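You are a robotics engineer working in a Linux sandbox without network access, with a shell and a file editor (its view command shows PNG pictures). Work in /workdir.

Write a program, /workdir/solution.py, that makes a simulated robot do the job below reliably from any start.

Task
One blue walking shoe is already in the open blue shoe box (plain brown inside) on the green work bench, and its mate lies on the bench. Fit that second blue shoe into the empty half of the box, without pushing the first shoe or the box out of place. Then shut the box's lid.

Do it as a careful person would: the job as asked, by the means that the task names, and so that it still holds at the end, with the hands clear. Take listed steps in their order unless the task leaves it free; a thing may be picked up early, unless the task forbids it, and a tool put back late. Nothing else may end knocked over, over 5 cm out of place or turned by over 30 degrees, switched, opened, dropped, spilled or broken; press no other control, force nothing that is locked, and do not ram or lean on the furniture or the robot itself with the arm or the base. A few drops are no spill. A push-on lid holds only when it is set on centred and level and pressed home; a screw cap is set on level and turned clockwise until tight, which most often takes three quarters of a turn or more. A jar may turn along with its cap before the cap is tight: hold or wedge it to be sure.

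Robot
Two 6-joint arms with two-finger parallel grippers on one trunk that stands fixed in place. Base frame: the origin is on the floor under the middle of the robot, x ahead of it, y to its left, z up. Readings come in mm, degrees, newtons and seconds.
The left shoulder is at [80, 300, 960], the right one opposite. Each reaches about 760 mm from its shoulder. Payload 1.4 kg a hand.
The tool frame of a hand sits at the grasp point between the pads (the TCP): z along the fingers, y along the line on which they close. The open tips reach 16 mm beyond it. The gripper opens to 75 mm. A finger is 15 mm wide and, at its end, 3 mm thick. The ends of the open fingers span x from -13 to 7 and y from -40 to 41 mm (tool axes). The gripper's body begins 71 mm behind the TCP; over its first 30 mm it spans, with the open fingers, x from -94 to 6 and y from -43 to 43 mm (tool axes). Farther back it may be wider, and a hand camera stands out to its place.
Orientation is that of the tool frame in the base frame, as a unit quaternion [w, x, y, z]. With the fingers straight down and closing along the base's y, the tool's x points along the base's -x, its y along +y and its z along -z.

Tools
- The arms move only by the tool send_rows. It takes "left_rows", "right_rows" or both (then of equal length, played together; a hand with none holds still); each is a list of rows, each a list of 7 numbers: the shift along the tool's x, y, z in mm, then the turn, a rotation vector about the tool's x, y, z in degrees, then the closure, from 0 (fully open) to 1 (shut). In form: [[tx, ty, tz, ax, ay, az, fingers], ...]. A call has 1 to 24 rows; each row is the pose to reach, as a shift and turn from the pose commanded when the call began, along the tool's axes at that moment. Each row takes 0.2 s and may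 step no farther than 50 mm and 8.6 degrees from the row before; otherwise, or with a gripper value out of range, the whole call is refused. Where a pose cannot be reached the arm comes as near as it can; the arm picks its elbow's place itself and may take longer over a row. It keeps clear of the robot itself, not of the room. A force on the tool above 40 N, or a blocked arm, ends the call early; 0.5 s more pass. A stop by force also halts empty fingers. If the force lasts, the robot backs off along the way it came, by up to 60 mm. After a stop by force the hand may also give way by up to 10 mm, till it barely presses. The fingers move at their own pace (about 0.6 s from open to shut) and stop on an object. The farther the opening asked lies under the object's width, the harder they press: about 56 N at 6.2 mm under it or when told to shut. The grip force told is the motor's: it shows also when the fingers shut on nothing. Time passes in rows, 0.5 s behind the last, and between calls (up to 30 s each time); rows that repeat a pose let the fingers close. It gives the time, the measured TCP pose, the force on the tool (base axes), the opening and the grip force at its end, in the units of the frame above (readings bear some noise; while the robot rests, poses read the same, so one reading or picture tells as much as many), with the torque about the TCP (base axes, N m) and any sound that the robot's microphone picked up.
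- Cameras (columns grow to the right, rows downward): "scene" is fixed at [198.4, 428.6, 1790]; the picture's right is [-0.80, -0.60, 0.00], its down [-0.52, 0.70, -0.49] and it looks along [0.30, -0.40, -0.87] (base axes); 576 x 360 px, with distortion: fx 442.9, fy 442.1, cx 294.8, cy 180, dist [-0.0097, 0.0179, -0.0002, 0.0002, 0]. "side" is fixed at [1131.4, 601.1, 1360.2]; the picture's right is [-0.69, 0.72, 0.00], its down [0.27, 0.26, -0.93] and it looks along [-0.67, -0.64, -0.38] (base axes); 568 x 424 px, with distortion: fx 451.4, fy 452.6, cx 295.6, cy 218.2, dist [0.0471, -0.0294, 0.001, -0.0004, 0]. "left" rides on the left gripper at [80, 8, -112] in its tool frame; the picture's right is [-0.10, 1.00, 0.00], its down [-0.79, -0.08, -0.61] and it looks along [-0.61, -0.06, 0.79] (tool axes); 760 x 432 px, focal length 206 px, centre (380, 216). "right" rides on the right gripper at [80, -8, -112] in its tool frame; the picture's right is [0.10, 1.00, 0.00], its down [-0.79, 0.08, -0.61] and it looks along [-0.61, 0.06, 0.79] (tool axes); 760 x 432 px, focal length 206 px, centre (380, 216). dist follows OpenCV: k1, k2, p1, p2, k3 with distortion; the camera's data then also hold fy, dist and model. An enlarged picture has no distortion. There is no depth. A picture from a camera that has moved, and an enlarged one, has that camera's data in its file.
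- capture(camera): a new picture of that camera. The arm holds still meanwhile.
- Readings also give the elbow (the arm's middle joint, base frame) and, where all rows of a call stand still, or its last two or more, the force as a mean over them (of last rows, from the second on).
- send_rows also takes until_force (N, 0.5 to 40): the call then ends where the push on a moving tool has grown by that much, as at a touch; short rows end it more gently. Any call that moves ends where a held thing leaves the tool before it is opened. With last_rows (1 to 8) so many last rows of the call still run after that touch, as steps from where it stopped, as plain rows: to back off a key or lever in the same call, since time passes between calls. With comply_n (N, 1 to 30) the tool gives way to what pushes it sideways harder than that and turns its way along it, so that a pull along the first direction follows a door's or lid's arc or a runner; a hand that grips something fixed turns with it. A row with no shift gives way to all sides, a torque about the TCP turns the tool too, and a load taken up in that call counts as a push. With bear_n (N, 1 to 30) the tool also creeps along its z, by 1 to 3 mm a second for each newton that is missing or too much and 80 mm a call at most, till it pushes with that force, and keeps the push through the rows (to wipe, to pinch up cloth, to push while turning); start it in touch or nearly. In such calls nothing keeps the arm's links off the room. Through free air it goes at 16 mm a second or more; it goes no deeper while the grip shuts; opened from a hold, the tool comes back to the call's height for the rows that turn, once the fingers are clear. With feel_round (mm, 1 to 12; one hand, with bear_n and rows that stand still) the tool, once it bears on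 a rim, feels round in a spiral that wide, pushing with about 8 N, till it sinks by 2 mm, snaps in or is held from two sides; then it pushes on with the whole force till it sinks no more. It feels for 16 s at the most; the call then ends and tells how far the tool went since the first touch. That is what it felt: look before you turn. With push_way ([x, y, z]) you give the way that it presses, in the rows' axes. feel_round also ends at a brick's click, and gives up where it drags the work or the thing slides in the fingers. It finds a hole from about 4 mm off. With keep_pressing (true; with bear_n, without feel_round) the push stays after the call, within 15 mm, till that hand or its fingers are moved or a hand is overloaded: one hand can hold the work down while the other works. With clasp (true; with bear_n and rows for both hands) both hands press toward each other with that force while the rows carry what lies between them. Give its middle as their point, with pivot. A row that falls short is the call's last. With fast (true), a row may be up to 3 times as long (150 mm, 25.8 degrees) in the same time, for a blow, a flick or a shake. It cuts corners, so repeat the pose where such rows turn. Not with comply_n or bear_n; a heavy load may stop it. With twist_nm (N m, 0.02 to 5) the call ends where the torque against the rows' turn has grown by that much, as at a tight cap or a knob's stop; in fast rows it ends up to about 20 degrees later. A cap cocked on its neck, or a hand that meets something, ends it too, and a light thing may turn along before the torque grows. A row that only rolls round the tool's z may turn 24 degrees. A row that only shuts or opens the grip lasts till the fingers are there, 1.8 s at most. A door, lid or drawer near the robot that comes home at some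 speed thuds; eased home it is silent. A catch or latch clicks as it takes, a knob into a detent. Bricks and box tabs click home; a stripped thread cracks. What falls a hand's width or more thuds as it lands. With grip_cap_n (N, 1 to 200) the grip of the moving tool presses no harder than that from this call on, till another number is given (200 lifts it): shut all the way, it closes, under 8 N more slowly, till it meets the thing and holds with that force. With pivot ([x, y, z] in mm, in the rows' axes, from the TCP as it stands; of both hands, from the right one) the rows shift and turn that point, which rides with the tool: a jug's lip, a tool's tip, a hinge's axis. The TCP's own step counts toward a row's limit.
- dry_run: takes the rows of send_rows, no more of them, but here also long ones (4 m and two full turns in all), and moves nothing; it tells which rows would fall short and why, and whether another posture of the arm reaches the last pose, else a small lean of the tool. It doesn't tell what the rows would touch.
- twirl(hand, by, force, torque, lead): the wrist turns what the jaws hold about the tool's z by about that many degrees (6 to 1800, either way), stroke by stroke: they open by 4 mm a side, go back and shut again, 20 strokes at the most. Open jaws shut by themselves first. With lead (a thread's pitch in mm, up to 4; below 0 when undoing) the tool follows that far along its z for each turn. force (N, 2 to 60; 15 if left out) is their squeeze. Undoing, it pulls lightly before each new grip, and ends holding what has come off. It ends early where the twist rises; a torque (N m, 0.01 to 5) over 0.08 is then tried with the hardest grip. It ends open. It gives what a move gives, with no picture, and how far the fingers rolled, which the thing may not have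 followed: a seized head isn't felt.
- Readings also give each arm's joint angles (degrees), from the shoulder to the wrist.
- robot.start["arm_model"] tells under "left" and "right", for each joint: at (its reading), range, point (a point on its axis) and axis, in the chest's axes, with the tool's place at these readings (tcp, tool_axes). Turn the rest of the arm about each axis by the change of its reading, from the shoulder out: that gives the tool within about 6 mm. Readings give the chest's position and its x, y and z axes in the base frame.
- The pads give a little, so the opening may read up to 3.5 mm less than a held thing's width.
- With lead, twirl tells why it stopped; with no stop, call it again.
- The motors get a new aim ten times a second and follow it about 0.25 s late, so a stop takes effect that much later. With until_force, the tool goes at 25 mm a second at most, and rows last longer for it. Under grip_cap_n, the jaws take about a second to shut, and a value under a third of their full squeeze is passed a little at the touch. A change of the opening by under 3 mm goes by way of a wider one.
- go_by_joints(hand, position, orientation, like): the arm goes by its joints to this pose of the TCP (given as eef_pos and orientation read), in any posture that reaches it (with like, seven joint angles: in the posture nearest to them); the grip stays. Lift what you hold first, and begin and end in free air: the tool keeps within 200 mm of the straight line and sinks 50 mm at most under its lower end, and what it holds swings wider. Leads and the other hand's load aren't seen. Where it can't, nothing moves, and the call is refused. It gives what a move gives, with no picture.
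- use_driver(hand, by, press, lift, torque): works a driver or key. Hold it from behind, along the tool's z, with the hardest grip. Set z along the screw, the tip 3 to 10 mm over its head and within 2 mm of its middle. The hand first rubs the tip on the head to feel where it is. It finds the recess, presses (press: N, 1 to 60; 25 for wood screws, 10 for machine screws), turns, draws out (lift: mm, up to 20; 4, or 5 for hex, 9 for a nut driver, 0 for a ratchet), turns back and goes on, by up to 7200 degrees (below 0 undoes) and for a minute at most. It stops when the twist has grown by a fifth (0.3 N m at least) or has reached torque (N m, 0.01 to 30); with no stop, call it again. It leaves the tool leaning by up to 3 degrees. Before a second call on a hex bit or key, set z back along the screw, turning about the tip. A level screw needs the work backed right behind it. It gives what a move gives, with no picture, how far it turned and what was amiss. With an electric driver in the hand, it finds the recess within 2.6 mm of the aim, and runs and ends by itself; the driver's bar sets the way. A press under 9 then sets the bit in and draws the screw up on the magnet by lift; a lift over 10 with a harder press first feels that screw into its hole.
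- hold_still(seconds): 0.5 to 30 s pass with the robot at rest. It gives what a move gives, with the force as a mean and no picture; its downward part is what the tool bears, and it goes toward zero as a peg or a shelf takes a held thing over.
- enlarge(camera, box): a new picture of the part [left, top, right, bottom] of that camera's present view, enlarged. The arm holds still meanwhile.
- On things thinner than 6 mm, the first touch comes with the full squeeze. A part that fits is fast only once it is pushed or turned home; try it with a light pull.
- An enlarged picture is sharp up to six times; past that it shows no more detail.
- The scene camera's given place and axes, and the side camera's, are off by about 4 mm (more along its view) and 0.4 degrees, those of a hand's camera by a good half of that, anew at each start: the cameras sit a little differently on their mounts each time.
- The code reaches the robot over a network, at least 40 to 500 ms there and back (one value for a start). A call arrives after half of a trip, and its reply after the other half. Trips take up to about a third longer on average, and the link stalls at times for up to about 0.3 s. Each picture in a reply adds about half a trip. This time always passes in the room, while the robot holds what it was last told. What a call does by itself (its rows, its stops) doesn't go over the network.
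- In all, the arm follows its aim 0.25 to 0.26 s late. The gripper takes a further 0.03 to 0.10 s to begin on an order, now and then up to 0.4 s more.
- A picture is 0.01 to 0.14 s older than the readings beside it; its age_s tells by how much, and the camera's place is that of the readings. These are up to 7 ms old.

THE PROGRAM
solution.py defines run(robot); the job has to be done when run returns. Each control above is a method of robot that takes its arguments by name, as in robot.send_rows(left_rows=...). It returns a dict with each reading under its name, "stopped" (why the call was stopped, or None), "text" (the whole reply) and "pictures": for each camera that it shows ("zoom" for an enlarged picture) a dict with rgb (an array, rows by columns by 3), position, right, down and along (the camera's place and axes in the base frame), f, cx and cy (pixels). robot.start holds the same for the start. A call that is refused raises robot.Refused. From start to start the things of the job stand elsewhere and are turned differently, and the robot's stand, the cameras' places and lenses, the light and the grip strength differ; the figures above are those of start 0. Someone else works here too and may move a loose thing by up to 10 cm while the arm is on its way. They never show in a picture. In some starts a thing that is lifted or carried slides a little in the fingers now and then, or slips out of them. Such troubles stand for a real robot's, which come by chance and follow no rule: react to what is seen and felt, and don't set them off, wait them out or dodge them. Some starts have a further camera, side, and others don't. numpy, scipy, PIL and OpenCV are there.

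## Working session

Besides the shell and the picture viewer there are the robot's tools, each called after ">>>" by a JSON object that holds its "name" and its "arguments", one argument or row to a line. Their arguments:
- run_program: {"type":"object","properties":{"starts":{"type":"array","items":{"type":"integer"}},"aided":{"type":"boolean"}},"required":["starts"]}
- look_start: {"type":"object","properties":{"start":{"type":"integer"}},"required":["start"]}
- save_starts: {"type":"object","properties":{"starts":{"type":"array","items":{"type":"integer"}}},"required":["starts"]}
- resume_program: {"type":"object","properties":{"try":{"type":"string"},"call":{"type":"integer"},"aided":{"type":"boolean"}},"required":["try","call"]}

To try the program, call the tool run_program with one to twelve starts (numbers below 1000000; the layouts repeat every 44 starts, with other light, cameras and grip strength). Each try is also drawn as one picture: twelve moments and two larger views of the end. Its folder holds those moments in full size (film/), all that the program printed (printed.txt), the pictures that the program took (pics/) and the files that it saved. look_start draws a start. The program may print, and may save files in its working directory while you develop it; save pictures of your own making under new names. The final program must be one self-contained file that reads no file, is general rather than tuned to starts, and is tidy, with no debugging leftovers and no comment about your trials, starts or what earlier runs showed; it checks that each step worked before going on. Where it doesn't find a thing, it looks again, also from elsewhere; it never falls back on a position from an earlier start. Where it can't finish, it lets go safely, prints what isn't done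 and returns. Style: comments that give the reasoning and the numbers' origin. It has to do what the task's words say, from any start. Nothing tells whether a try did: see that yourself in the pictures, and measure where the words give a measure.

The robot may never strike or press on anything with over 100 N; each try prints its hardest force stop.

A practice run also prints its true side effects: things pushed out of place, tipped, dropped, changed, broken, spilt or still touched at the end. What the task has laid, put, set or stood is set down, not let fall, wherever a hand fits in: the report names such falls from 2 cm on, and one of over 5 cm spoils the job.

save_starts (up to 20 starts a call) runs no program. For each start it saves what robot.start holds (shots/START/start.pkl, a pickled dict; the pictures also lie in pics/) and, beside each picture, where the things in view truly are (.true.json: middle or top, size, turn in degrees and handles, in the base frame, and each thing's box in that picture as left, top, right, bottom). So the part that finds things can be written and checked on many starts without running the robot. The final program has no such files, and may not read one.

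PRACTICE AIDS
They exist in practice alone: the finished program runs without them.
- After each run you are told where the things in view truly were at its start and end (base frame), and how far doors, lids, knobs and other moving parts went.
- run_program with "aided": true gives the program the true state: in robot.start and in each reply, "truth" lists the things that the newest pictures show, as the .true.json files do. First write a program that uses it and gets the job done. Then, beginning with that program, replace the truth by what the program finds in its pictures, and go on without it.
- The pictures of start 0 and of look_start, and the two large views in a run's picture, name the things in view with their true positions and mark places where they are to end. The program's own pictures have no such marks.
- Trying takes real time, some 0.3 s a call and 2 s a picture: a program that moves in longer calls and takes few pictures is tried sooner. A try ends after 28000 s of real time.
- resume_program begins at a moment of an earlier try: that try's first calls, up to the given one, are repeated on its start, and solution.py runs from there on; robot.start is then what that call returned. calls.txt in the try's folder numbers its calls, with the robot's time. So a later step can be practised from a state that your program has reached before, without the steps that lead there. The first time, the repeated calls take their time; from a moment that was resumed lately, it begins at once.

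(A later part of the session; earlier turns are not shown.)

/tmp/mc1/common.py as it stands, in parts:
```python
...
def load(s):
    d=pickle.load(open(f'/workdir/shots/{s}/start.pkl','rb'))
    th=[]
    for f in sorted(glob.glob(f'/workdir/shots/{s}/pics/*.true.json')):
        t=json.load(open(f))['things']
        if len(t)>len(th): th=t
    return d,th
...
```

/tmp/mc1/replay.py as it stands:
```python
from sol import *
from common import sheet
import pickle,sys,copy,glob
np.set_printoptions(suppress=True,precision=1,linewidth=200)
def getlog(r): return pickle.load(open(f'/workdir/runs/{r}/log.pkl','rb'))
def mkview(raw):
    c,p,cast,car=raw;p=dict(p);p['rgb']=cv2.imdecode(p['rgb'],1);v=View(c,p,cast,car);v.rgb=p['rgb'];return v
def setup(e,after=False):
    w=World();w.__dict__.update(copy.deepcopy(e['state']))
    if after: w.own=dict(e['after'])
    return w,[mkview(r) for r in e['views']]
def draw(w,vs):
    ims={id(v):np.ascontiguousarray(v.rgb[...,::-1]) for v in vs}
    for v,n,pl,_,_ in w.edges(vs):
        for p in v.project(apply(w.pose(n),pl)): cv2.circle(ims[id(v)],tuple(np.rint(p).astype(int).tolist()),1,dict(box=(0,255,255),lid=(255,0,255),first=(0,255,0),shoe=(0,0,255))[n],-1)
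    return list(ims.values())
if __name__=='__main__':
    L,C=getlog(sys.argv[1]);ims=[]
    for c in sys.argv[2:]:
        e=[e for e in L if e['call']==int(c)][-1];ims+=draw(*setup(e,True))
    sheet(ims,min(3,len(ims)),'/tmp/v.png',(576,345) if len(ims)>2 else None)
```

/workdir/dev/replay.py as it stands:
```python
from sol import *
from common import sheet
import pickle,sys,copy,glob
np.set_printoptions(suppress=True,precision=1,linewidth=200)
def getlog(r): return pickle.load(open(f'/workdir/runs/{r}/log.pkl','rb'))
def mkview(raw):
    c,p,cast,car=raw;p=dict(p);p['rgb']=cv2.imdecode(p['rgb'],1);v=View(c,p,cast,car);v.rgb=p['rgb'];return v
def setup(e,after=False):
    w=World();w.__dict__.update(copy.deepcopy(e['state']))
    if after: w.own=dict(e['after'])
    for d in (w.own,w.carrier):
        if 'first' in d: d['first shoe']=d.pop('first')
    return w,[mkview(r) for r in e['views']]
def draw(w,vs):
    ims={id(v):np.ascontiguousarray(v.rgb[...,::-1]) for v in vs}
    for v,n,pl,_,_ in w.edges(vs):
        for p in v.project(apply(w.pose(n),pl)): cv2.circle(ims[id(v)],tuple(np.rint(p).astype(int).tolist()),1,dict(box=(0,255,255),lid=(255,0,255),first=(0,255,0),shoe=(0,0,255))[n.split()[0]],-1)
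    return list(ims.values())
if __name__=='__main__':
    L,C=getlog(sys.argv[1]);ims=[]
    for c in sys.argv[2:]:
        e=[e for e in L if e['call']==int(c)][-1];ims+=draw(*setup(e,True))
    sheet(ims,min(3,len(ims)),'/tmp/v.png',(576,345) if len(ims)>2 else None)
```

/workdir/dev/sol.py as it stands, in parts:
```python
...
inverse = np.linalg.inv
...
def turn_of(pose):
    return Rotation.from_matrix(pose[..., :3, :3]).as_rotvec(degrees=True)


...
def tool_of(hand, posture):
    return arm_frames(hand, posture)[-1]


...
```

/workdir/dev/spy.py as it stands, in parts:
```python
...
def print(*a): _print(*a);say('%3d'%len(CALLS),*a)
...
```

>>> {"name": "run_program", "arguments": {
  "starts": [90,94,104,105,112,118],
  "aided": true
}}

```text
start 90: the program ran to its end; ended at 329 s after 205 calls; force stops 0; side effects: none; picture: runs/018_start90/film.png
truly, at the start (base frame, mm): walking shoe middle [483.0, -281.0, 819.0], turned -161.0 degrees; blue shoe box top [586.0, 78.0, 783.0], turned -177.0 degrees; blue shoe box lid middle [596.0, -134.0, 948.0], turned to 150.0 degrees (shut 0.0, open 150.0); right bench drawer middle [506.0, -287.0, 662.0], slid to 0.0 (shut 0.0, open 330.0); middle bench drawer middle [506.0, 220.0, 662.0], slid to 0.0 (shut 0.0, open 330.0); sole brush middle [596.0, -480.0, 797.0], turned -70.0 degrees; blue shoe box middle [586.0, 78.0, 833.0], turned -177.0 degrees; olive duster middle [706.0, 334.0, 793.0], its own corners [[768.0, 396.0, 781.0], [649.0, 375.0, 782.0], [649.0, 305.0, 782.0], [770.0, 299.0, 782.0]], 36% lying open; walking shoe middle [585.0, 25.0, 823.0], turned -177.0 degrees; school shoe middle [721.0, 475.0, 815.0], turned 4.0 degrees; tie of the olive duster middle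 [805.0, 330.0, 782.0]; school shoe middle [719.0, 585.0, 815.0], turned 4.0 degrees
truly, at the end (base frame, mm): walking shoe middle [577.0, 126.0, 823.0], turned 3.0 degrees; blue shoe box lid middle [586.0, 85.0, 887.0], turned to -0.0 degrees (shut 0.0, open 150.0); sole brush middle [596.0, -480.0, 797.0], turned -70.0 degrees
truly, parts that move: blue shoe box lid turns from 0 (shut) to 150 (open) degrees: 150 at the start, -0 to 150 on the way, -0 at the end; right bench drawer slides from 0 (shut) to 330 (open) mm: 0 at the start, 0 to 0 on the way, 0 at the end; middle bench drawer slides from 0 (shut) to 330 (open) mm: 0 at the start, 0 to 0 on the way, 0 at the end; right small cupboard door turns from 0 (shut) to 112 (open) degrees: 0 at the start, 0 to 0 on the way, 0 at the end; left small cupboard door turns from 0 (shut) to 112 (open) degrees: 0 at the start, 0 to 0 on the way, 0 at the end
Looking again: the left arm did not get there (stopped in row 7 (left hand): the held thing left the tool; the commanded pose is now the measured one).
Looking again: the shoe is no longer where it was.
Done: both shoes are in the box, and its lid is shut.

start 94: the program ran to its end; ended at 323 s after 168 calls; force stops 0; side effects: none; picture: runs/018_start94/film.png
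truly, at the start (base frame, mm): walking shoe middle [675.0, -19.0, 819.0], turned 5.0 degrees; blue shoe box top [569.0, 368.0, 783.0], turned 125.0 degrees; blue shoe box lid middle [400.0, 251.0, 959.0], turned to 143.3 degrees (shut 0.0, open 150.0); middle bench drawer middle [273.0, 443.0, 662.0], slid to 0.0 (shut 0.0, open 330.0); walking shoe middle [523.0, 340.0, 823.0], turned 125.0 degrees; blue shoe box middle [569.0, 368.0, 833.0], turned 125.0 degrees; olive duster middle [334.0, 665.0, 793.0], its own corners [[334.0, 752.0, 781.0], [265.0, 653.0, 782.0], [314.0, 603.0, 782.0], [404.0, 685.0, 782.0]], 36% lying open
truly, at the end (base frame, mm): blue shoe box lid middle [574.0, 372.0, 887.0], turned to -0.0 degrees (shut 0.0, open 150.0); olive duster middle [334.0, 665.0, 793.0], its own corners [[334.0, 752.0, 781.0], [265.0, 653.0, 782.0], [314.0, 603.0, 782.0], [404.0, 685.0, 782.0]], 36% lying open; school shoe middle [244.0, 775.0, 815.0], turned 49.0 degrees; middle bench drawer middle [273.0, 443.0, 662.0], slid to 0.0 (shut 0.0, open 330.0); school shoe middle [166.0, 851.0, 815.0], turned 49.0 degrees; left small cupboard door middle [647.0, 589.0, 1002.0], turned to 0.0 degrees (shut 0.0, open 112.0); blue shoe box middle [569.0, 368.0, 833.0], turned 125.0 degrees
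truly, parts that move: blue shoe box lid turns from 0 (shut) to 150 (open) degrees: 143.3 at the start, -0 to 150 on the way, -0 at the end; middle bench drawer slides from 0 (shut) to 330 (open) mm: 0 at the start, 0 to 0 on the way, 0 at the end; left small cupboard door turns from 0 (shut) to 112 (open) degrees: 0 at the start, 0 to 0 on the way, 0 at the end; right bench drawer slides from 0 (shut) to 330 (open) mm: 0 at the start, 0 to 0 on the way, 0 at the end; right small cupboard door turns from 0 (shut) to 112 (open) degrees: 0 at the start, 0 to 0 on the way, 0 at the end
Looking again: something is in the left hand's way.
Looking again: the shoe is no longer where it was.
Done: both shoes are in the box, and its lid is shut.

start 104: the program ran to its end; ended at 303 s after 174 calls; force stops 0; side effects: none; picture: runs/018_start104/film.png
truly, at the start (base frame, mm): walking shoe middle [588.0, -267.0, 819.0], turned 87.0 degrees; blue shoe box top [617.0, 56.0, 783.0], turned -19.0 degrees; blue shoe box lid middle [687.0, 257.0, 948.0], turned to 150.0 degrees (shut 0.0, open 150.0); right bench drawer middle [556.0, -337.0, 662.0], slid to 0.0 (shut 0.0, open 330.0); middle bench drawer middle [556.0, 170.0, 662.0], slid to 0.0 (shut 0.0, open 330.0); walking shoe middle [637.0, 105.0, 823.0], turned -19.0 degrees; sole brush middle [700.0, -396.0, 797.0], turned -70.0 degrees; blue shoe box middle [617.0, 56.0, 833.0], turned -19.0 degrees; olive duster middle [756.0, 284.0, 793.0], its own corners [[818.0, 346.0, 781.0], [699.0, 325.0, 782.0], [699.0, 255.0, 782.0], [820.0, 249.0, 782.0]], 36% lying open; school shoe middle [771.0, 425.0, 815.0], turned 4.0 degrees
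truly, at the end (base frame, mm): blue shoe box lid middle [615.0, 50.0, 887.0], turned to -0.0 degrees (shut 0.0, open 150.0)
truly, parts that move: blue shoe box lid turns from 0 (shut) to 150 (open) degrees: 150 at the start, -0 to 150 on the way, -0 at the end; right bench drawer slides from 0 (shut) to 330 (open) mm: 0 at the start, 0 to 0 on the way, 0 at the end; middle bench drawer slides from 0 (shut) to 330 (open) mm: 0 at the start, 0 to 0 on the way, 0 at the end; right small cupboard door turns from 0 (shut) to 112 (open) degrees: 0 at the start, 0 to 0 on the way, 0 at the end; left small cupboard door turns from 0 (shut) to 112 (open) degrees: 0 at the start, 0 to 0 on the way, 0 at the end
Looking again: the shoe is no longer where it was.
Done: both shoes are in the box, and its lid is shut.

start 105: the program ran to its end; ended at 303 s after 178 calls; force stops 0; side effects: none; picture: runs/018_start105/film.png
truly, at the start (base frame, mm): walking shoe middle [450.0, -194.0, 819.0], turned 177.0 degrees; blue shoe box lid middle [581.0, -150.0, 948.0], turned to 150.0 degrees (shut 0.0, open 150.0); right bench drawer middle [456.0, -337.0, 662.0], slid to 0.0 (shut 0.0, open 330.0); sole brush middle [600.0, -403.0, 797.0], turned -70.0 degrees; middle bench drawer middle [456.0, 170.0, 662.0], slid to 0.0 (shut 0.0, open 330.0); olive duster middle [656.0, 284.0, 793.0], its own corners [[718.0, 346.0, 781.0], [599.0, 325.0, 782.0], [599.0, 255.0, 782.0], [720.0, 249.0, 782.0]], 36% lying open; school shoe middle [671.0, 425.0, 815.0], turned 4.0 degrees; blue shoe box middle [600.0, 62.0, 833.0], turned 175.0 degrees; walking shoe middle [592.0, 10.0, 823.0], turned 175.0 degrees; tie of the olive duster middle [755.0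, 280.0, 782.0]; school shoe middle [669.0, 535.0, 815.0], turned 4.0 degrees; dark shoe brush middle [830.0, 280.0, 799.0], turned -84.0 degrees; right small cupboard door middle [824.0, -269.0, 1002.0], turned to 0.0 degrees (shut 0.0, open 112.0)
truly, at the end (base frame, mm): blue shoe box lid middle [601.0, 69.0, 887.0], turned to -0.0 degrees (shut 0.0, open 150.0)
truly, parts that move: blue shoe box lid turns from 0 (shut) to 150 (open) degrees: 150 at the start, -0 to 150 on the way, -0 at the end; right bench drawer slides from 0 (shut) to 330 (open) mm: 0 at the start, 0 to 0 on the way, 0 at the end; middle bench drawer slides from 0 (shut) to 330 (open) mm: 0 at the start, 0 to 0 on the way, 0 at the end; right small cupboard door turns from 0 (shut) to 112 (open) degrees: 0 at the start, 0 to 0 on the way, 0 at the end; left small cupboard door turns from 0 (shut) to 112 (open) degrees: 0 at the start, 0 to 0 on the way, 0 at the end
Done: both shoes are in the box, and its lid is shut.

start 112: the program ran to its end; ended at 244 s after 152 calls; force stops 0; side effects: none; picture: runs/018_start112/film.png
truly, at the start (base frame, mm): walking shoe middle [490.0, -212.0, 819.0], turned 163.0 degrees; blue shoe box top [587.0, 97.0, 783.0], turned -14.0 degrees; blue shoe box lid middle [640.0, 303.0, 948.0], turned to 150.0 degrees (shut 0.0, open 150.0); right bench drawer middle [556.0, -287.0, 662.0], slid to 0.0 (shut 0.0, open 330.0); sole brush middle [700.0, -429.0, 797.0], turned -70.0 degrees; middle bench drawer middle [556.0, 220.0, 662.0], slid to 0.0 (shut 0.0, open 330.0); walking shoe middle [603.0, 147.0, 823.0], turned -14.0 degrees; blue shoe box middle [587.0, 97.0, 833.0], turned -14.0 degrees
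truly, at the end (base frame, mm): blue shoe box lid middle [585.0, 90.0, 887.0], turned to -0.0 degrees (shut 0.0, open 150.0)
truly, parts that move: blue shoe box lid turns from 0 (shut) to 150 (open) degrees: 150 at the start, -0 to 150 on the way, -0 at the end; right bench drawer slides from 0 (shut) to 330 (open) mm: 0 at the start, 0 to 0 on the way, 0 at the end; middle bench drawer slides from 0 (shut) to 330 (open) mm: 0 at the start, 0 to 0 on the way, 0 at the end; right small cupboard door turns from 0 (shut) to 112 (open) degrees: 0 at the start, 0 to 0 on the way, 0 at the end; left small cupboard door turns from 0 (shut) to 112 (open) degrees: 0 at the start, 0 to 0 on the way, 0 at the end; left bench drawer slides from 0 (shut) to 330 (open) mm: 0 at the start, 0 to 0 on the way, 0 at the end
Done: both shoes are in the box, and its lid is shut.

start 118: the program ran to its end; ended at 246 s after 125 calls; force stops 0; side effects: none; picture: runs/018_start118/film.png
truly, at the start (base frame, mm): walking shoe middle [415.0, -384.0, 819.0], turned -131.0 degrees; blue shoe box lid middle [467.0, -114.0, 948.0], turned to 150.0 degrees (shut 0.0, open 150.0); middle bench drawer middle [506.0, 170.0, 662.0], slid to 0.0 (shut 0.0, open 330.0); olive duster middle [706.0, 284.0, 793.0], its own corners [[768.0, 346.0, 781.0], [649.0, 325.0, 782.0], [649.0, 255.0, 782.0], [770.0, 249.0, 782.0]], 36% lying open; sole brush middle [618.0, -530.0, 797.0], turned -70.0 degrees; school shoe middle [721.0, 425.0, 815.0], turned 4.0 degrees; right bench drawer middle [506.0, -337.0, 662.0], slid to 0.0 (shut 0.0, open 330.0); walking shoe middle [607.0, -37.0, 823.0], turned 118.0 degrees; blue shoe box middle [655.0, -15.0, 833.0], turned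 118.0 degrees; school shoe middle [719.0, 535.0, 815.0], turned 4.0 degrees; tie of the olive duster middle [805.0, 280.0, 782.0]
truly, at the end (base frame, mm): walking shoe middle [416.0, -450.0, 819.0], turned -126.0 degrees; blue shoe box top [655.0, -15.0, 783.0], turned 118.0 degrees; blue shoe box lid middle [467.0, -114.0, 948.0], turned to 150.0 degrees (shut 0.0, open 150.0)
truly, parts that move: blue shoe box lid turns from 0 (shut) to 150 (open) degrees: 150 at the start, 150 to 150 on the way, 150 at the end; middle bench drawer slides from 0 (shut) to 330 (open) mm: 0 at the start, 0 to 0 on the way, 0 at the end; right bench drawer slides from 0 (shut) to 330 (open) mm: 0 at the start, 0 to 0 on the way, 0 at the end; right small cupboard door turns from 0 (shut) to 112 (open) degrees: 0 at the start, 0 to 0 on the way, 0 at the end
Looking again: the shoe is no longer where it was.
Looking again: something is in the right hand's way.
Looking again: something is in the right hand's way.
Looking again: something is in the right hand's way.
Looking again: something is in the right hand's way.
Not done: the second shoe is not in the box and the lid is not shut.  The reason: something is in the right hand's way.
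```

```bash
cd /workdir/dev; cat ../runs/018_start118/dbg.txt | cut -c1-220; cat calls.py; cat tr.py
```

```text
  5 look box[-0.4  0.9 -0.3] lid+1 sc.bo=0.77/117 si.bo=0.84/327
 10 look box[-9.5 12.2 -0.5] lid-2 shoe[-14.5  -1.4   0.    0.4   0. ] sc.sh=0.75/155 si.sh=0.78/256
 19 look sc.bo=0.80/479 sc.sh=0.74/155 si.bo=0.84/570 si.sh=0.77/310
route 4.8 right [-1,180,43,-58,7.0] (array([380., 130.]), -100) 1417
route 4.1 right [1,180,-15,-38,7.0] (array([ 405., -290.]), -60) 1627
 26 look box[-12.2  20.3  -0.7] lid+0 shoe[ 28.6 -33.4   0.    7.9   0. ] sc.sh=0.09/117 si.sh=0.10/271 ri.bo=0.56/82 ri.sh=0.16/116
 31 look box[-11.3  15.   -0.3] lid-3 shoe[-16.8  -1.3   0.   -0.3   0. ] sc.sh=0.77/129 si.sh=0.79/280
 31 Looking again: the shoe is no longer where it was.
 39 look sc.bo=0.81/472 sc.sh=0.74/192 si.bo=0.84/560 si.sh=0.73/283
route 4.5 right [1,0,-15,-52,7.0] (array([ 405., -320.]), -60) 1416
route 4.2 right [1,180,-15,-38,7.0] (array([ 405., -290.]), -60) 1626
 46 look sc.sh=0.77/188 si.sh=0.76/269 ri.sh=0.89/134
 52 look sc.sh=0.74/153 si.sh=0.75/205 ri.sh=0.88/120
 55 Looking again: something is in the right hand's way.
 62 look sc.bo=0.82/212 sc.sh=0.75/187 si.bo=0.84/331 si.sh=0.75/292
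route 4.4 right [1,0,-15,-52,7.0] (array([ 405., -320.]), -60) 1424
route 4.2 right [1,180,-15,-58,7.0] (array([ 405., -290.]), -60) 1637
 69 look sc.sh=0.77/188 si.sh=0.78/280 ri.sh=0.86/124
 74 look sc.sh=0.75/156 si.sh=0.75/198 ri.sh=0.86/108
 78 Looking again: something is in the right hand's way.
 85 look sc.bo=0.82/212 sc.sh=0.75/187 si.bo=0.83/331 si.sh=0.75/294
route 4.4 right [1,0,-15,-52,7.0] (array([ 405., -320.]), -60) 1426
route 4.2 right [1,180,-15,-58,7.0] (array([ 405., -290.]), -60) 1641
 92 look sc.sh=0.77/189 si.sh=0.76/262 ri.sh=0.90/131
 98 look sc.sh=0.74/155 si.sh=0.76/203 ri.sh=0.86/124
101 Looking again: something is in the right hand's way.
108 look sc.bo=0.82/212 sc.sh=0.75/188 si.bo=0.84/331 si.sh=0.75/291
route 4.4 right [1,0,-15,-52,7.0] (array([ 405., -320.]), -60) 1424
route 4.2 right [1,0,-15,-52,7.0] (array([ 405., -290.]), -60) 1639
115 look sc.sh=0.77/188 si.sh=0.76/266 ri.sh=0.88/129
121 look sc.sh=0.74/156 si.sh=0.75/196 ri.sh=0.86/121
123 Looking again: something is in the right hand's way.
124 Not done: the second shoe is not in the box and the lid is not shut.  The reason: something is in the right hand's way.
cpu 123 calls 125
from sol import *
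import pickle,sys
np.set_printoptions(suppress=True,precision=1,linewidth=200)
L,C=pickle.load(open(f'../runs/{sys.argv[1]}/log.pkl','rb'))
for i in range(int(sys.argv[2]),min(int(sys.argv[3]),len(C))+1):
    n,k,o=C[i-1]
    if n=='send_rows' and 'hand' in o:
        h=o['hand'];print(i,h[0],len(k[h+'_rows']),'q',o['q'].round().astype(int),'lead',o['aim']-o['q'],'p',np.array(o[h+'_eef_pos']).round().astype(int),'F',np.array(o[h+'_contact_force']).round().astype(int),o[h+'_finger_gap'],(o['stopped'] or '')[:60])
        if len(sys.argv)>4: print([l for l in o['text'].split('\n') if not l.startswith(('left_','right_','chest','time'))])
from replay import *
L,C=getlog(sys.argv[1]);last={}
for i,(n,k,c) in enumerate(C,1):
    if not int(sys.argv[2])<=i<=int(sys.argv[3]): continue
    o=['%s%s'%(t['name'][-3:],[round(x) for x in (*t['centre'],t['yaw'],t['tilt'])] if 'now' not in t else round(t['now'])) for t in sorted(c.get('truth',[]),key=lambda t:t['name']) if ('walking' in t['name'] or 'blue' in t['name']) and 'centre' in t]
    new=[x for x in o if x not in last];last.update({x:1 for x in o})
    if new: print(i,n[:4],' '.join(new).replace(', ',','))
```

View /workdir/runs/018_start118/film.png

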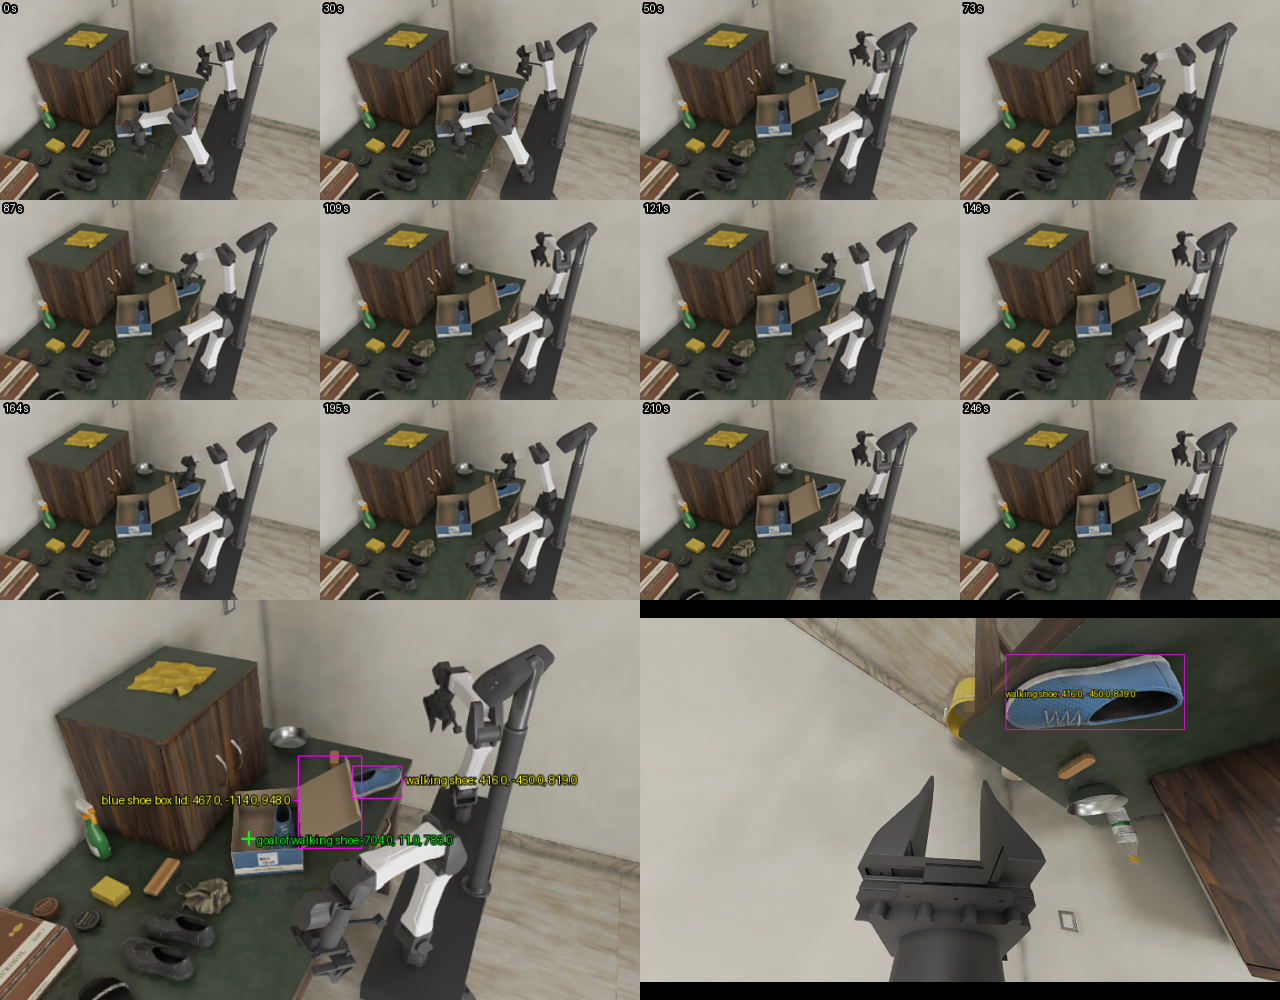

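```bash
cd /workdir/dev; export OMP_NUM_THREADS=1; python calls.py 018_start118 38 80; python calls.py 018_start118 108 125; echo; cat ../runs/018_start94/dbg.txt | cut -c1-200
```

```text
41 r 5 q [-55 -11 103  65   1  -1] lead [-0.2 -0.4 -0.5  0.3 -0.3  0.2] p [ 219 -522 1036] F [ 1  0 -1] 42.1 
42 r 13 q [-29  21  95  53  12 103] lead [ 0.4  0.4 -0.3 -0.5  0.4  0.8] p [ 459 -430  929] F [-8  4 -2] 42.1 
47 r 6 q [-27  27  97  45  13 104] lead [ 0.   0.5  0.7 -0.9  0.3  0.1] p [ 480 -424  889] F [-1  0  2] 42.1 
48 r 1 q [-27  27  98  44  13 103] lead [-0.1  0.6  0.2 -0.3  0.2 -0. ] p [ 476 -424  884] F [0 0 2] 42.1 
53 r 2 q [-29  27  99  44  15 102] lead [-0.   0.4  0.4 -0.6  0.3 -0.1] p [ 473 -429  884] F [0 0 1] 42.1 
54 r 7 q [-29  31 102  35  17 102] lead [ 0.2  3.2  1.3 -2.9 -1.5 -0.4] p [ 482 -432  849] F [-4  2 12] 42.1 
55 r 3 q [-29  31 102  35  17 102] lead [ 0.2  4.6  2.2 -4.1 -3.4 -0.6] p [ 483 -430  848] F [-5  0 19] 42.1 
56 r 7 q [-28  30 101  41  13 102] lead [-0.1 -1.1  0.   0.1 -0.4 -0.2] p [ 465 -426  853] F [ 0  1 -2] 42.1 
57 r 14 q [-55 -12 102  65   0  -1] lead [ 0.3 -1.   0.3  0.  -0.5  0.3] p [ 214 -524 1044] F [-1  1 -4] 42.1 
64 r 5 q [-56 -12 101  65   0  -1] lead [ 0.4 -1.1  0.6 -0.2 -0.5  0.4] p [ 214 -524 1044] F [ 1 -2 -1] 42.1 
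65 r 13 q [-28  20  96  53  12 102] lead [ 0.   1.1 -0.8 -0.1  0.4 -0. ] p [ 457 -422  931] F [-1 -1  2] 42.1 
70 r 6 q [-28  28  97  46  14 102] lead [ 0.   0.4  0.1 -0.5  0.4 -0.1] p [ 475 -425  884] F [-3  1  1] 42.1 
75 r 1 q [-28  28  97  45  15 101] lead [-0.1 -0.2  0.6 -0.4  0.5 -0.1] p [ 472 -426  881] F [1 1 2] 42.1 
76 r 1 q [-28  28  98  45  15 101] lead [-0.1 -0.8  0.8 -0.4  0.4 -0. ] p [ 471 -425  881] F [ 6 -2 -1] 42.1 
77 r 7 q [-29  31 101  36  16 101] lead [ 0.   2.5  1.  -2.2 -0.8 -0.1] p [ 479 -428  848] F [-4  2 10] 42.1 
78 r 3 q [-29  32 101  36  16 101] lead [ 0.1  4.8  1.6 -4.  -2.3 -0.2] p [ 480 -428  847] F [-7  3 17] 42.1 
79 r 7 q [-28  30 100  44  13 101] lead [ 0.2 -0.9 -0.1 -0.3 -0.6 -0.1] p [ 463 -425  855] F [ 1  0 -2] 42.1 
80 r 13 q [-54 -13 102  64  -1   0] lead [-0.5 -0.  -0.2  0.7 -0.1 -0.4] p [ 219 -523 1046] F [ 3 -2  2] 42.1 
110 r 5 q [-55 -13 101  65  -1   0] lead [ 0.1 -0.3  0.   0.2 -0.1 -0.2] p [ 215 -524 1047] F [ 1 -1  0] 42.1 
111 r 13 q [-28  21  96  54  13  99] lead [-0.1  0.2  0.1 -0.8  0.6  0.1] p [ 452 -420  927] F [-1 -1  0] 42.1 
116 r 5 q [-28  26  99  45  14  99] lead [-0.1  0.2  0.4 -0.3  0.3 -0.2] p [ 468 -423  887] F [-3  2  2] 42.1 
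117 r 1 q [-28  26  99  45  14  99] lead [-0.   0.2  0.3  0.2  0.2 -0.2] p [ 467 -422  885] F [-2  2  1] 42.1 
122 r 7 q [-29  31 102  37  16  99] lead [-0.2  2.8  1.3 -2.1 -0.9 -0.3] p [ 474 -424  847] F [-4  2 10] 42.1 
123 r 3 q [-29  31 102  37  17  99] lead [-0.2  4.3  2.2 -4.3 -2.6 -0.5] p [ 474 -424  846] F [-4  0 20] 42.1 
124 r 7 q [-29  29 102  43  14  99] lead [-0.1 -0.7 -0.7  0.6 -0.7 -0.4] p [ 454 -422  854] F [ 1  0 -2] 42.1 
125 r 13 q [-55 -13 102  65   0   0] lead [-0.2 -0.1 -0.3  0.8 -0.3 -0.4] p [ 216 -524 1047] F [ 1  2 -1] 42.1 

  5 look box[-4.5  2.1 -0.3] lid+8 sc.bo=0.61/304 si.bo=0.86/399
 10 look box[ 1.4  2.5 -0.3] lid+8 shoe[-1.   1.1  0.   0.8  0. ] sc.bo=0.92/71 sc.sh=0.83/190 si.sh=0.73/326
 19 look box[-0.3  3.2 -0.1] lid+2 shoe[-2.4 -0.7  0.   0.6  0. ] sc.bo=0.72/621 si.bo=0.59/53 sc.sh=0.81/189 si.sh=0.71/248
route 3.3 left [-1,0,35,-72,22] None 151
route 4.6 left [-1,0,45,-72,22] None 278
 26 look box[ 1.3  1.1 -0.9] lid+2 shoe[-2.5 -3.8  0.   1.4  0. ] sc.bo=0.86/70 sc.sh=0.82/190 si.sh=0.72/250 le.bo=0.80/139 le.sh=0.68/131
 31 look box[1.3 0.7 0.2] lid+2 shoe[-0.1  3.3  0.   0.2  0. ] sc.bo=0.89/68 sc.sh=0.81/170 si.sh=0.69/229 le.bo=0.81/106 le.sh=0.73/128
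 40 Looking again: something is in the left hand's way.
 45 look box[-3.  -1.4 -0.2] lid+2 shoe[-1.7 -1.7  4.4  0.9  1.2] sc.bo=0.78/178 sc.sh=0.80/133 si.sh=0.40/58 le.bo=0.63/189 le.sh=0.73/112
 59 look box[-3.7 -0.3 -0.1] lid+2 shoe[-0.4 -0.3  0.   0.7  0. ] sc.bo=0.71/477 sc.sh=0.80/324 si.bo=0.58/50 si.sh=0.51/77
route 1.5 left [-1,0,35,-52,7.0] None 145
 66 look box[-3.  -2.6 -0.3] lid+4 shoe[-0.1 -1.6  0.   0.7  0. ] sc.bo=0.82/178 sc.sh=0.79/184 si.sh=0.52/80 le.bo=0.71/225 le.sh=0.72/124
 71 look box[-4.2 -0.8 -0.4] lid+6 shoe[ 31.2 -59.3   0.    0.5   0. ] sc.bo=0.84/177 sc.sh=0.04/147 si.sh=0.10/78 le.bo=0.68/214 le.sh=0.15/128
 76 look box[-1.1 -1.6 -0.2] lid+3 shoe[ 0.   1.4 -0.   0.2  0. ] sc.bo=0.83/122 sc.sh=0.72/144 si.sh=0.58/100
 76 Looking again: the shoe is no longer where it was.
 82 look box[-2.7  0.8 -0. ] lid+2 shoe[-1.1  0.3 -0.   0.2  0. ] sc.bo=0.70/421 sc.sh=0.76/234 si.bo=0.63/45 si.sh=0.56/98
route 1.6 left [-1,0,35,-72,7.0] None 179
 89 look box[-0.4 -1.3 -0.4] lid+3 shoe[-0.9 -0.1 -0.   0.4  0. ] sc.bo=0.87/123 sc.sh=0.79/179 si.sh=0.56/104 le.bo=0.61/187 le.sh=0.74/126
 94 look box[ 1.  -0.6 -0.4] lid+5 shoe[-0.3  0.8 -0.   0.2  0. ] sc.bo=0.89/119 sc.sh=0.79/171 si.sh=0.57/104 le.bo=0.65/174 le.sh=0.75/134
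104 look box[-2.6 -2.7 -0.2] lid+3 shoe[-2.4 -0.9  4.4  0.3  0.7] sc.bo=0.88/121 sc.sh=0.81/138 si.sh=0.47/73 le.bo=0.66/178 le.sh=0.73/103
110 look box[-2.   1.5 -0.3] lid+1 shoe[1.5 0.5 1.6 0.1 1.2] sc.bo=0.63/284 sc.sh=0.83/98 si.bo=0.69/23 si.sh=0.65/86 le.bo=0.75/104 le.sh=0.80/100
116 look box[-1.7  3.3 -0.3] lid+1 shoe[ 1.3  1.1  2.1 -0.1  1.7] sc.bo=0.63/286 sc.sh=0.83/95 si.bo=0.63/28 si.sh=0.60/110 le.bo=0.68/85 le.sh=0.82/102
123 look box[-1.9  2.  -0.2] lid+1 shoe[ 1.3  1.7  1.3 -0.   2.1] sc.bo=0.61/285 sc.sh=0.85/90 si.bo=0.74/31 si.sh=0.29/52 le.bo=0.69/134 le.sh=0.77/89
133 look box[-2.   3.  -0.5] lid+1 shoe[-0.5  1.9  0.  -0.5  0. ] sc.bo=0.61/262 sc.sh=0.79/60 si.bo=0.61/55 le.bo=0.75/151 le.sh=0.67/83
137 look box[-5.1  0.3 -0.4] lid+1 shoe[ 3.4  2.9  0.  -0.5  0. ] sc.bo=0.60/280 sc.sh=0.81/73 si.bo=0.63/66
142 look box[-8.8 -1.4 -0.1] lid-1 shoe[ 4.2  2.8  0.  -0.2  0. ] sc.bo=0.55/201 sc.sh=0.77/51 si.bo=0.62/36
149 look box[-5.2 -1.5 -0.1] lid+0 shoe[ 4.4  3.1  0.  -0.3  0. ] sc.bo=0.55/200 sc.sh=0.74/54 si.bo=0.61/50 le.bo=0.57/21
# 153 ['heard: thud']
159 look box[-10.5  -2.3  -0.3] lid+0 shoe[ 1.4 -5.   0.  -0.9  0. ] sc.bo=0.62/222 si.bo=0.88/16
163 look box[-10.4  -2.3  -0.4] lid+0 shoe[ 1.5 -4.7  0.  -1.   0. ] sc.bo=0.62/224 si.bo=0.90/15
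168 look box[-10.3  -2.6  -0.3] lid+0 shoe[ 2.4 -5.8  0.  -0.7  0. ] sc.bo=0.62/221 si.bo=0.93/15
168 Done: both shoes are in the box, and its lid is shut.
cpu 101 calls 168
```

```bash
cd /workdir/dev; export OMP_NUM_THREADS=1; cat > x4.py <<'EOF'
from sol import *
import pickle,sys
np.set_printoptions(suppress=True,precision=2,linewidth=200)
L,C=pickle.load(open(f'../runs/{sys.argv[1]}/log.pkl','rb'))
for i in map(int,sys.argv[2:]):
    n,k,o=C[i-1];h=o['hand'];T=tool_of(h,o['q']);l=[l for l in L if l['call']<i][-1]
    S=l['after']['shoe'];P=inverse(S)@T@l['after'][h]
    F=T[:3,:3].T@o[h+'_contact_force'];M=T[:3,:3].T@o[h+'_moment']*1000
    print(i,'F',F,'M',M,'pt',np.cross(F,M)/(F@F),'tcp in shoe',P[:3,3],'err',np.r_[l['after'][h][:3,3],turn_of(l['after'][h])])
EOF
python x4.py 018_start118 53 54 55 76 77 78 100 101 122 123; python tr.py 018_start118 1 125; python calls.py 018_start94 26 56; python replay.py 018_start118 52
```

```text
53 F [ 0.1   0.44 -1.39] M [ -7.23 -81.62  92.12] pt [-34.35   0.45  -2.29] tcp in shoe [-51.37  21.12 105.75] err [ 0.98 -0.88 -1.15  0.48 -1.8   0.25]
54 F [  2.66  -2.61 -12.73] M [ 441.79 -567.38  148.7 ] pt [-43.25 -34.21  -2.03] tcp in shoe [-55.34  29.63  70.26] err [ 0.98 -0.88 -1.15  0.48 -1.8   0.25]
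55 F [  3.21  -1.17 -18.95] M [ 617.45 -972.86  134.91] pt [-50.13 -32.72  -6.47] tcp in shoe [-56.92  29.33  69.36] err [ 0.98 -0.88 -1.15  0.48 -1.8   0.25]
76 F [1.12 5.86 2.05] M [-10.27 -33.42  45.58] pt [ 8.44 -1.82  0.57] tcp in shoe [-52.3   21.07 103.32] err [ 0.36 -0.48 -2.17 -0.49 -1.34  0.15]
77 F [  2.81  -2.88 -10.13] M [ 335.24 -484.11   68.19] pt [-42.95 -30.21  -3.34] tcp in shoe [-54.73  29.06  70.49] err [ 0.36 -0.48 -2.17 -0.49 -1.34  0.15]
78 F [  3.37  -4.53 -17.47] M [ 521.09 -905.01   96.01] pt [-48.18 -27.96  -2.05] tcp in shoe [-55.42  29.15  69.19] err [ 0.36 -0.48 -2.17 -0.49 -1.34  0.15]
100 F [  3.01  -1.8  -11.28] M [ 359.69 -583.55  133.75] pt [-48.9  -31.96  -7.92] tcp in shoe [-56.58  29.42  69.52] err [ 0.63 -0.78 -0.77  0.32 -1.56  0.16]
101 F [  4.65   2.4  -19.08] M [  737.1  -1091.49   170.41] pt [-52.17 -37.96 -17.5 ] tcp in shoe [-56.84  29.59  68.71] err [ 0.63 -0.78 -0.77  0.32 -1.56  0.16]
122 F [  2.19  -2.44 -10.35] M [ 340.95 -567.02   88.58] pt [-51.6  -31.58  -3.49] tcp in shoe [-56.13  29.51  68.2 ] err [-0.02 -0.53 -1.46 -0.18 -1.28  0.29]
123 F [  3.67  -0.66 -19.6 ] M [ 691.71 -843.28   85.62] pt [-41.67 -34.85  -6.62] tcp in shoe [-56.85  29.33  67.7 ] err [-0.02 -0.53 -1.46 -0.18 -1.28  0.29]
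1 capt box[655,-15,833,118,0] lid150 hoe[415,-384,819,-131,0] hoe[607,-37,823,118,0]
22 send hoe[423,-432,819,-130,0]
23 hold hoe[426,-452,819,-130,0]
56 send hoe[424,-451,819,-129,0]
79 send hoe[421,-451,819,-128,0]
102 send hoe[418,-450,819,-127,0]
124 send hoe[416,-450,819,-126,0]
27 l 5 q [-30  61  42  35   5 -41] lead [-0.3  0.8 -0.5 -0.2  0.   0.1] p [604 -35 891] F [-7  4  0] 42.0 
32 l 1 q [-30  63  37  39   3 -41] lead [-0.2  0.5  0.2  0.1 -0.1  0. ] p [605 -38 896] F [-10   6  -2] 42.0 
33 l 1 q [-30  63  37  40   3 -41] lead [-0.1  0.2  0.9 -0.5 -0.3 -0. ] p [603 -36 893] F [ 2 -2  1] 42.0 
34 l 8 q [-32  69  37  32   4 -42] lead [-0.4  1.2  0.6  0.   0.2 -0.5] p [609 -60 844] F [-13  10   1] 42.0 
35 l 2 q [-32  70  36  32   4 -42] lead [-0.5  1.5  1.1  1.   0.  -0.5] p [612 -61 842] F [-9  7  4] 42.0 
36 l 2 q [-32  70  36  31   5 -42] lead [-0.6  1.8  1.4  2.5 -0.3 -0.6] p [613 -62 842] F [ 8 -2  5] 42.0 
37 l 2 q [-32  70  37  31   5 -43] lead [-0.6  2.2  1.2  3.7 -0.7 -0.5] p [612 -62 841] F [-10   8   4] 41.8 
38 l 5 q [-32  70  36  32   6 -42] lead [-0.5  2.   2.   2.4 -1.6 -1.3] p [611 -59 841] F [2 0 6] 8.2 
39 l 6 q [-32  70  30  41   5 -42] lead [-0.5 -0.8  0.3  3.1 -1.4 -1.2] p [599 -58 853] F [ 9 -4 -2] 7.0 
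40 l 5 q [-32  68  28  47   4 -43] lead [-0.3 -1.5  0.6 -2.2 -0.1 -0.2] p [586 -55 876] F [-3  2 -4] 6.7 
41 l 6 q [-31  50  58  43  19 -47] lead [-0.  -2.   0.3 -1.7  1.5 -0.4] p [559  33 885] F [ 9 -5 -2] 6.7 
46 l 11 q [-27  49  70  24  16 -39] lead [ 0.2  0.  -0.1 -2.2  0.2  0.9] p [588  57 852] F [ 0 -1  1] 6.7 
47 l 2 q [-26  51  70  23  14 -37] lead [ 0.2  0.3 -0.6 -1.6  0.3  0.4] p [587  57 836] F [0 0 0] 6.7 
48 l 2 q [-26  51  69  23  14 -37] lead [ 0.2  1.  -0.2 -2.7  0.5  0.2] p [587  57 835] F [-7  2  2] 6.7 
49 l 4 q [-26  51  69  23  14 -37] lead [ 0.   0.7  0.5 -1.2  0.3 -0.1] p [587  56 835] F [ 0 -1  3] 6.7 
50 l 5 q [-26  51  69  24  14 -37] lead [ 0.1  0.7  0.6 -1.3  0.4 -0.2] p [587  56 835] F [-1  0  0] 23.8 
51 l 7 q [-26  50  62  33  14 -37] lead [-0.1 -0.9 -0.5  0.5  0.4 -0.1] p [587  57 876] F [-3  2 -2] 23.8 
52 l 3 q [-26  48  61  35  14 -37] lead [-0.1 -1.  -0.   0.2  0.4 -0.1] p [588  57 896] F [ 7 -4 -2] 23.8 
54 l 12 q [ 55 -13 102  65   1   0] lead [-0.1 -0.  -0.2  0.6 -0.2 -0. ] p [ 214  523 1046] F [4 3 4] 23.8 
```

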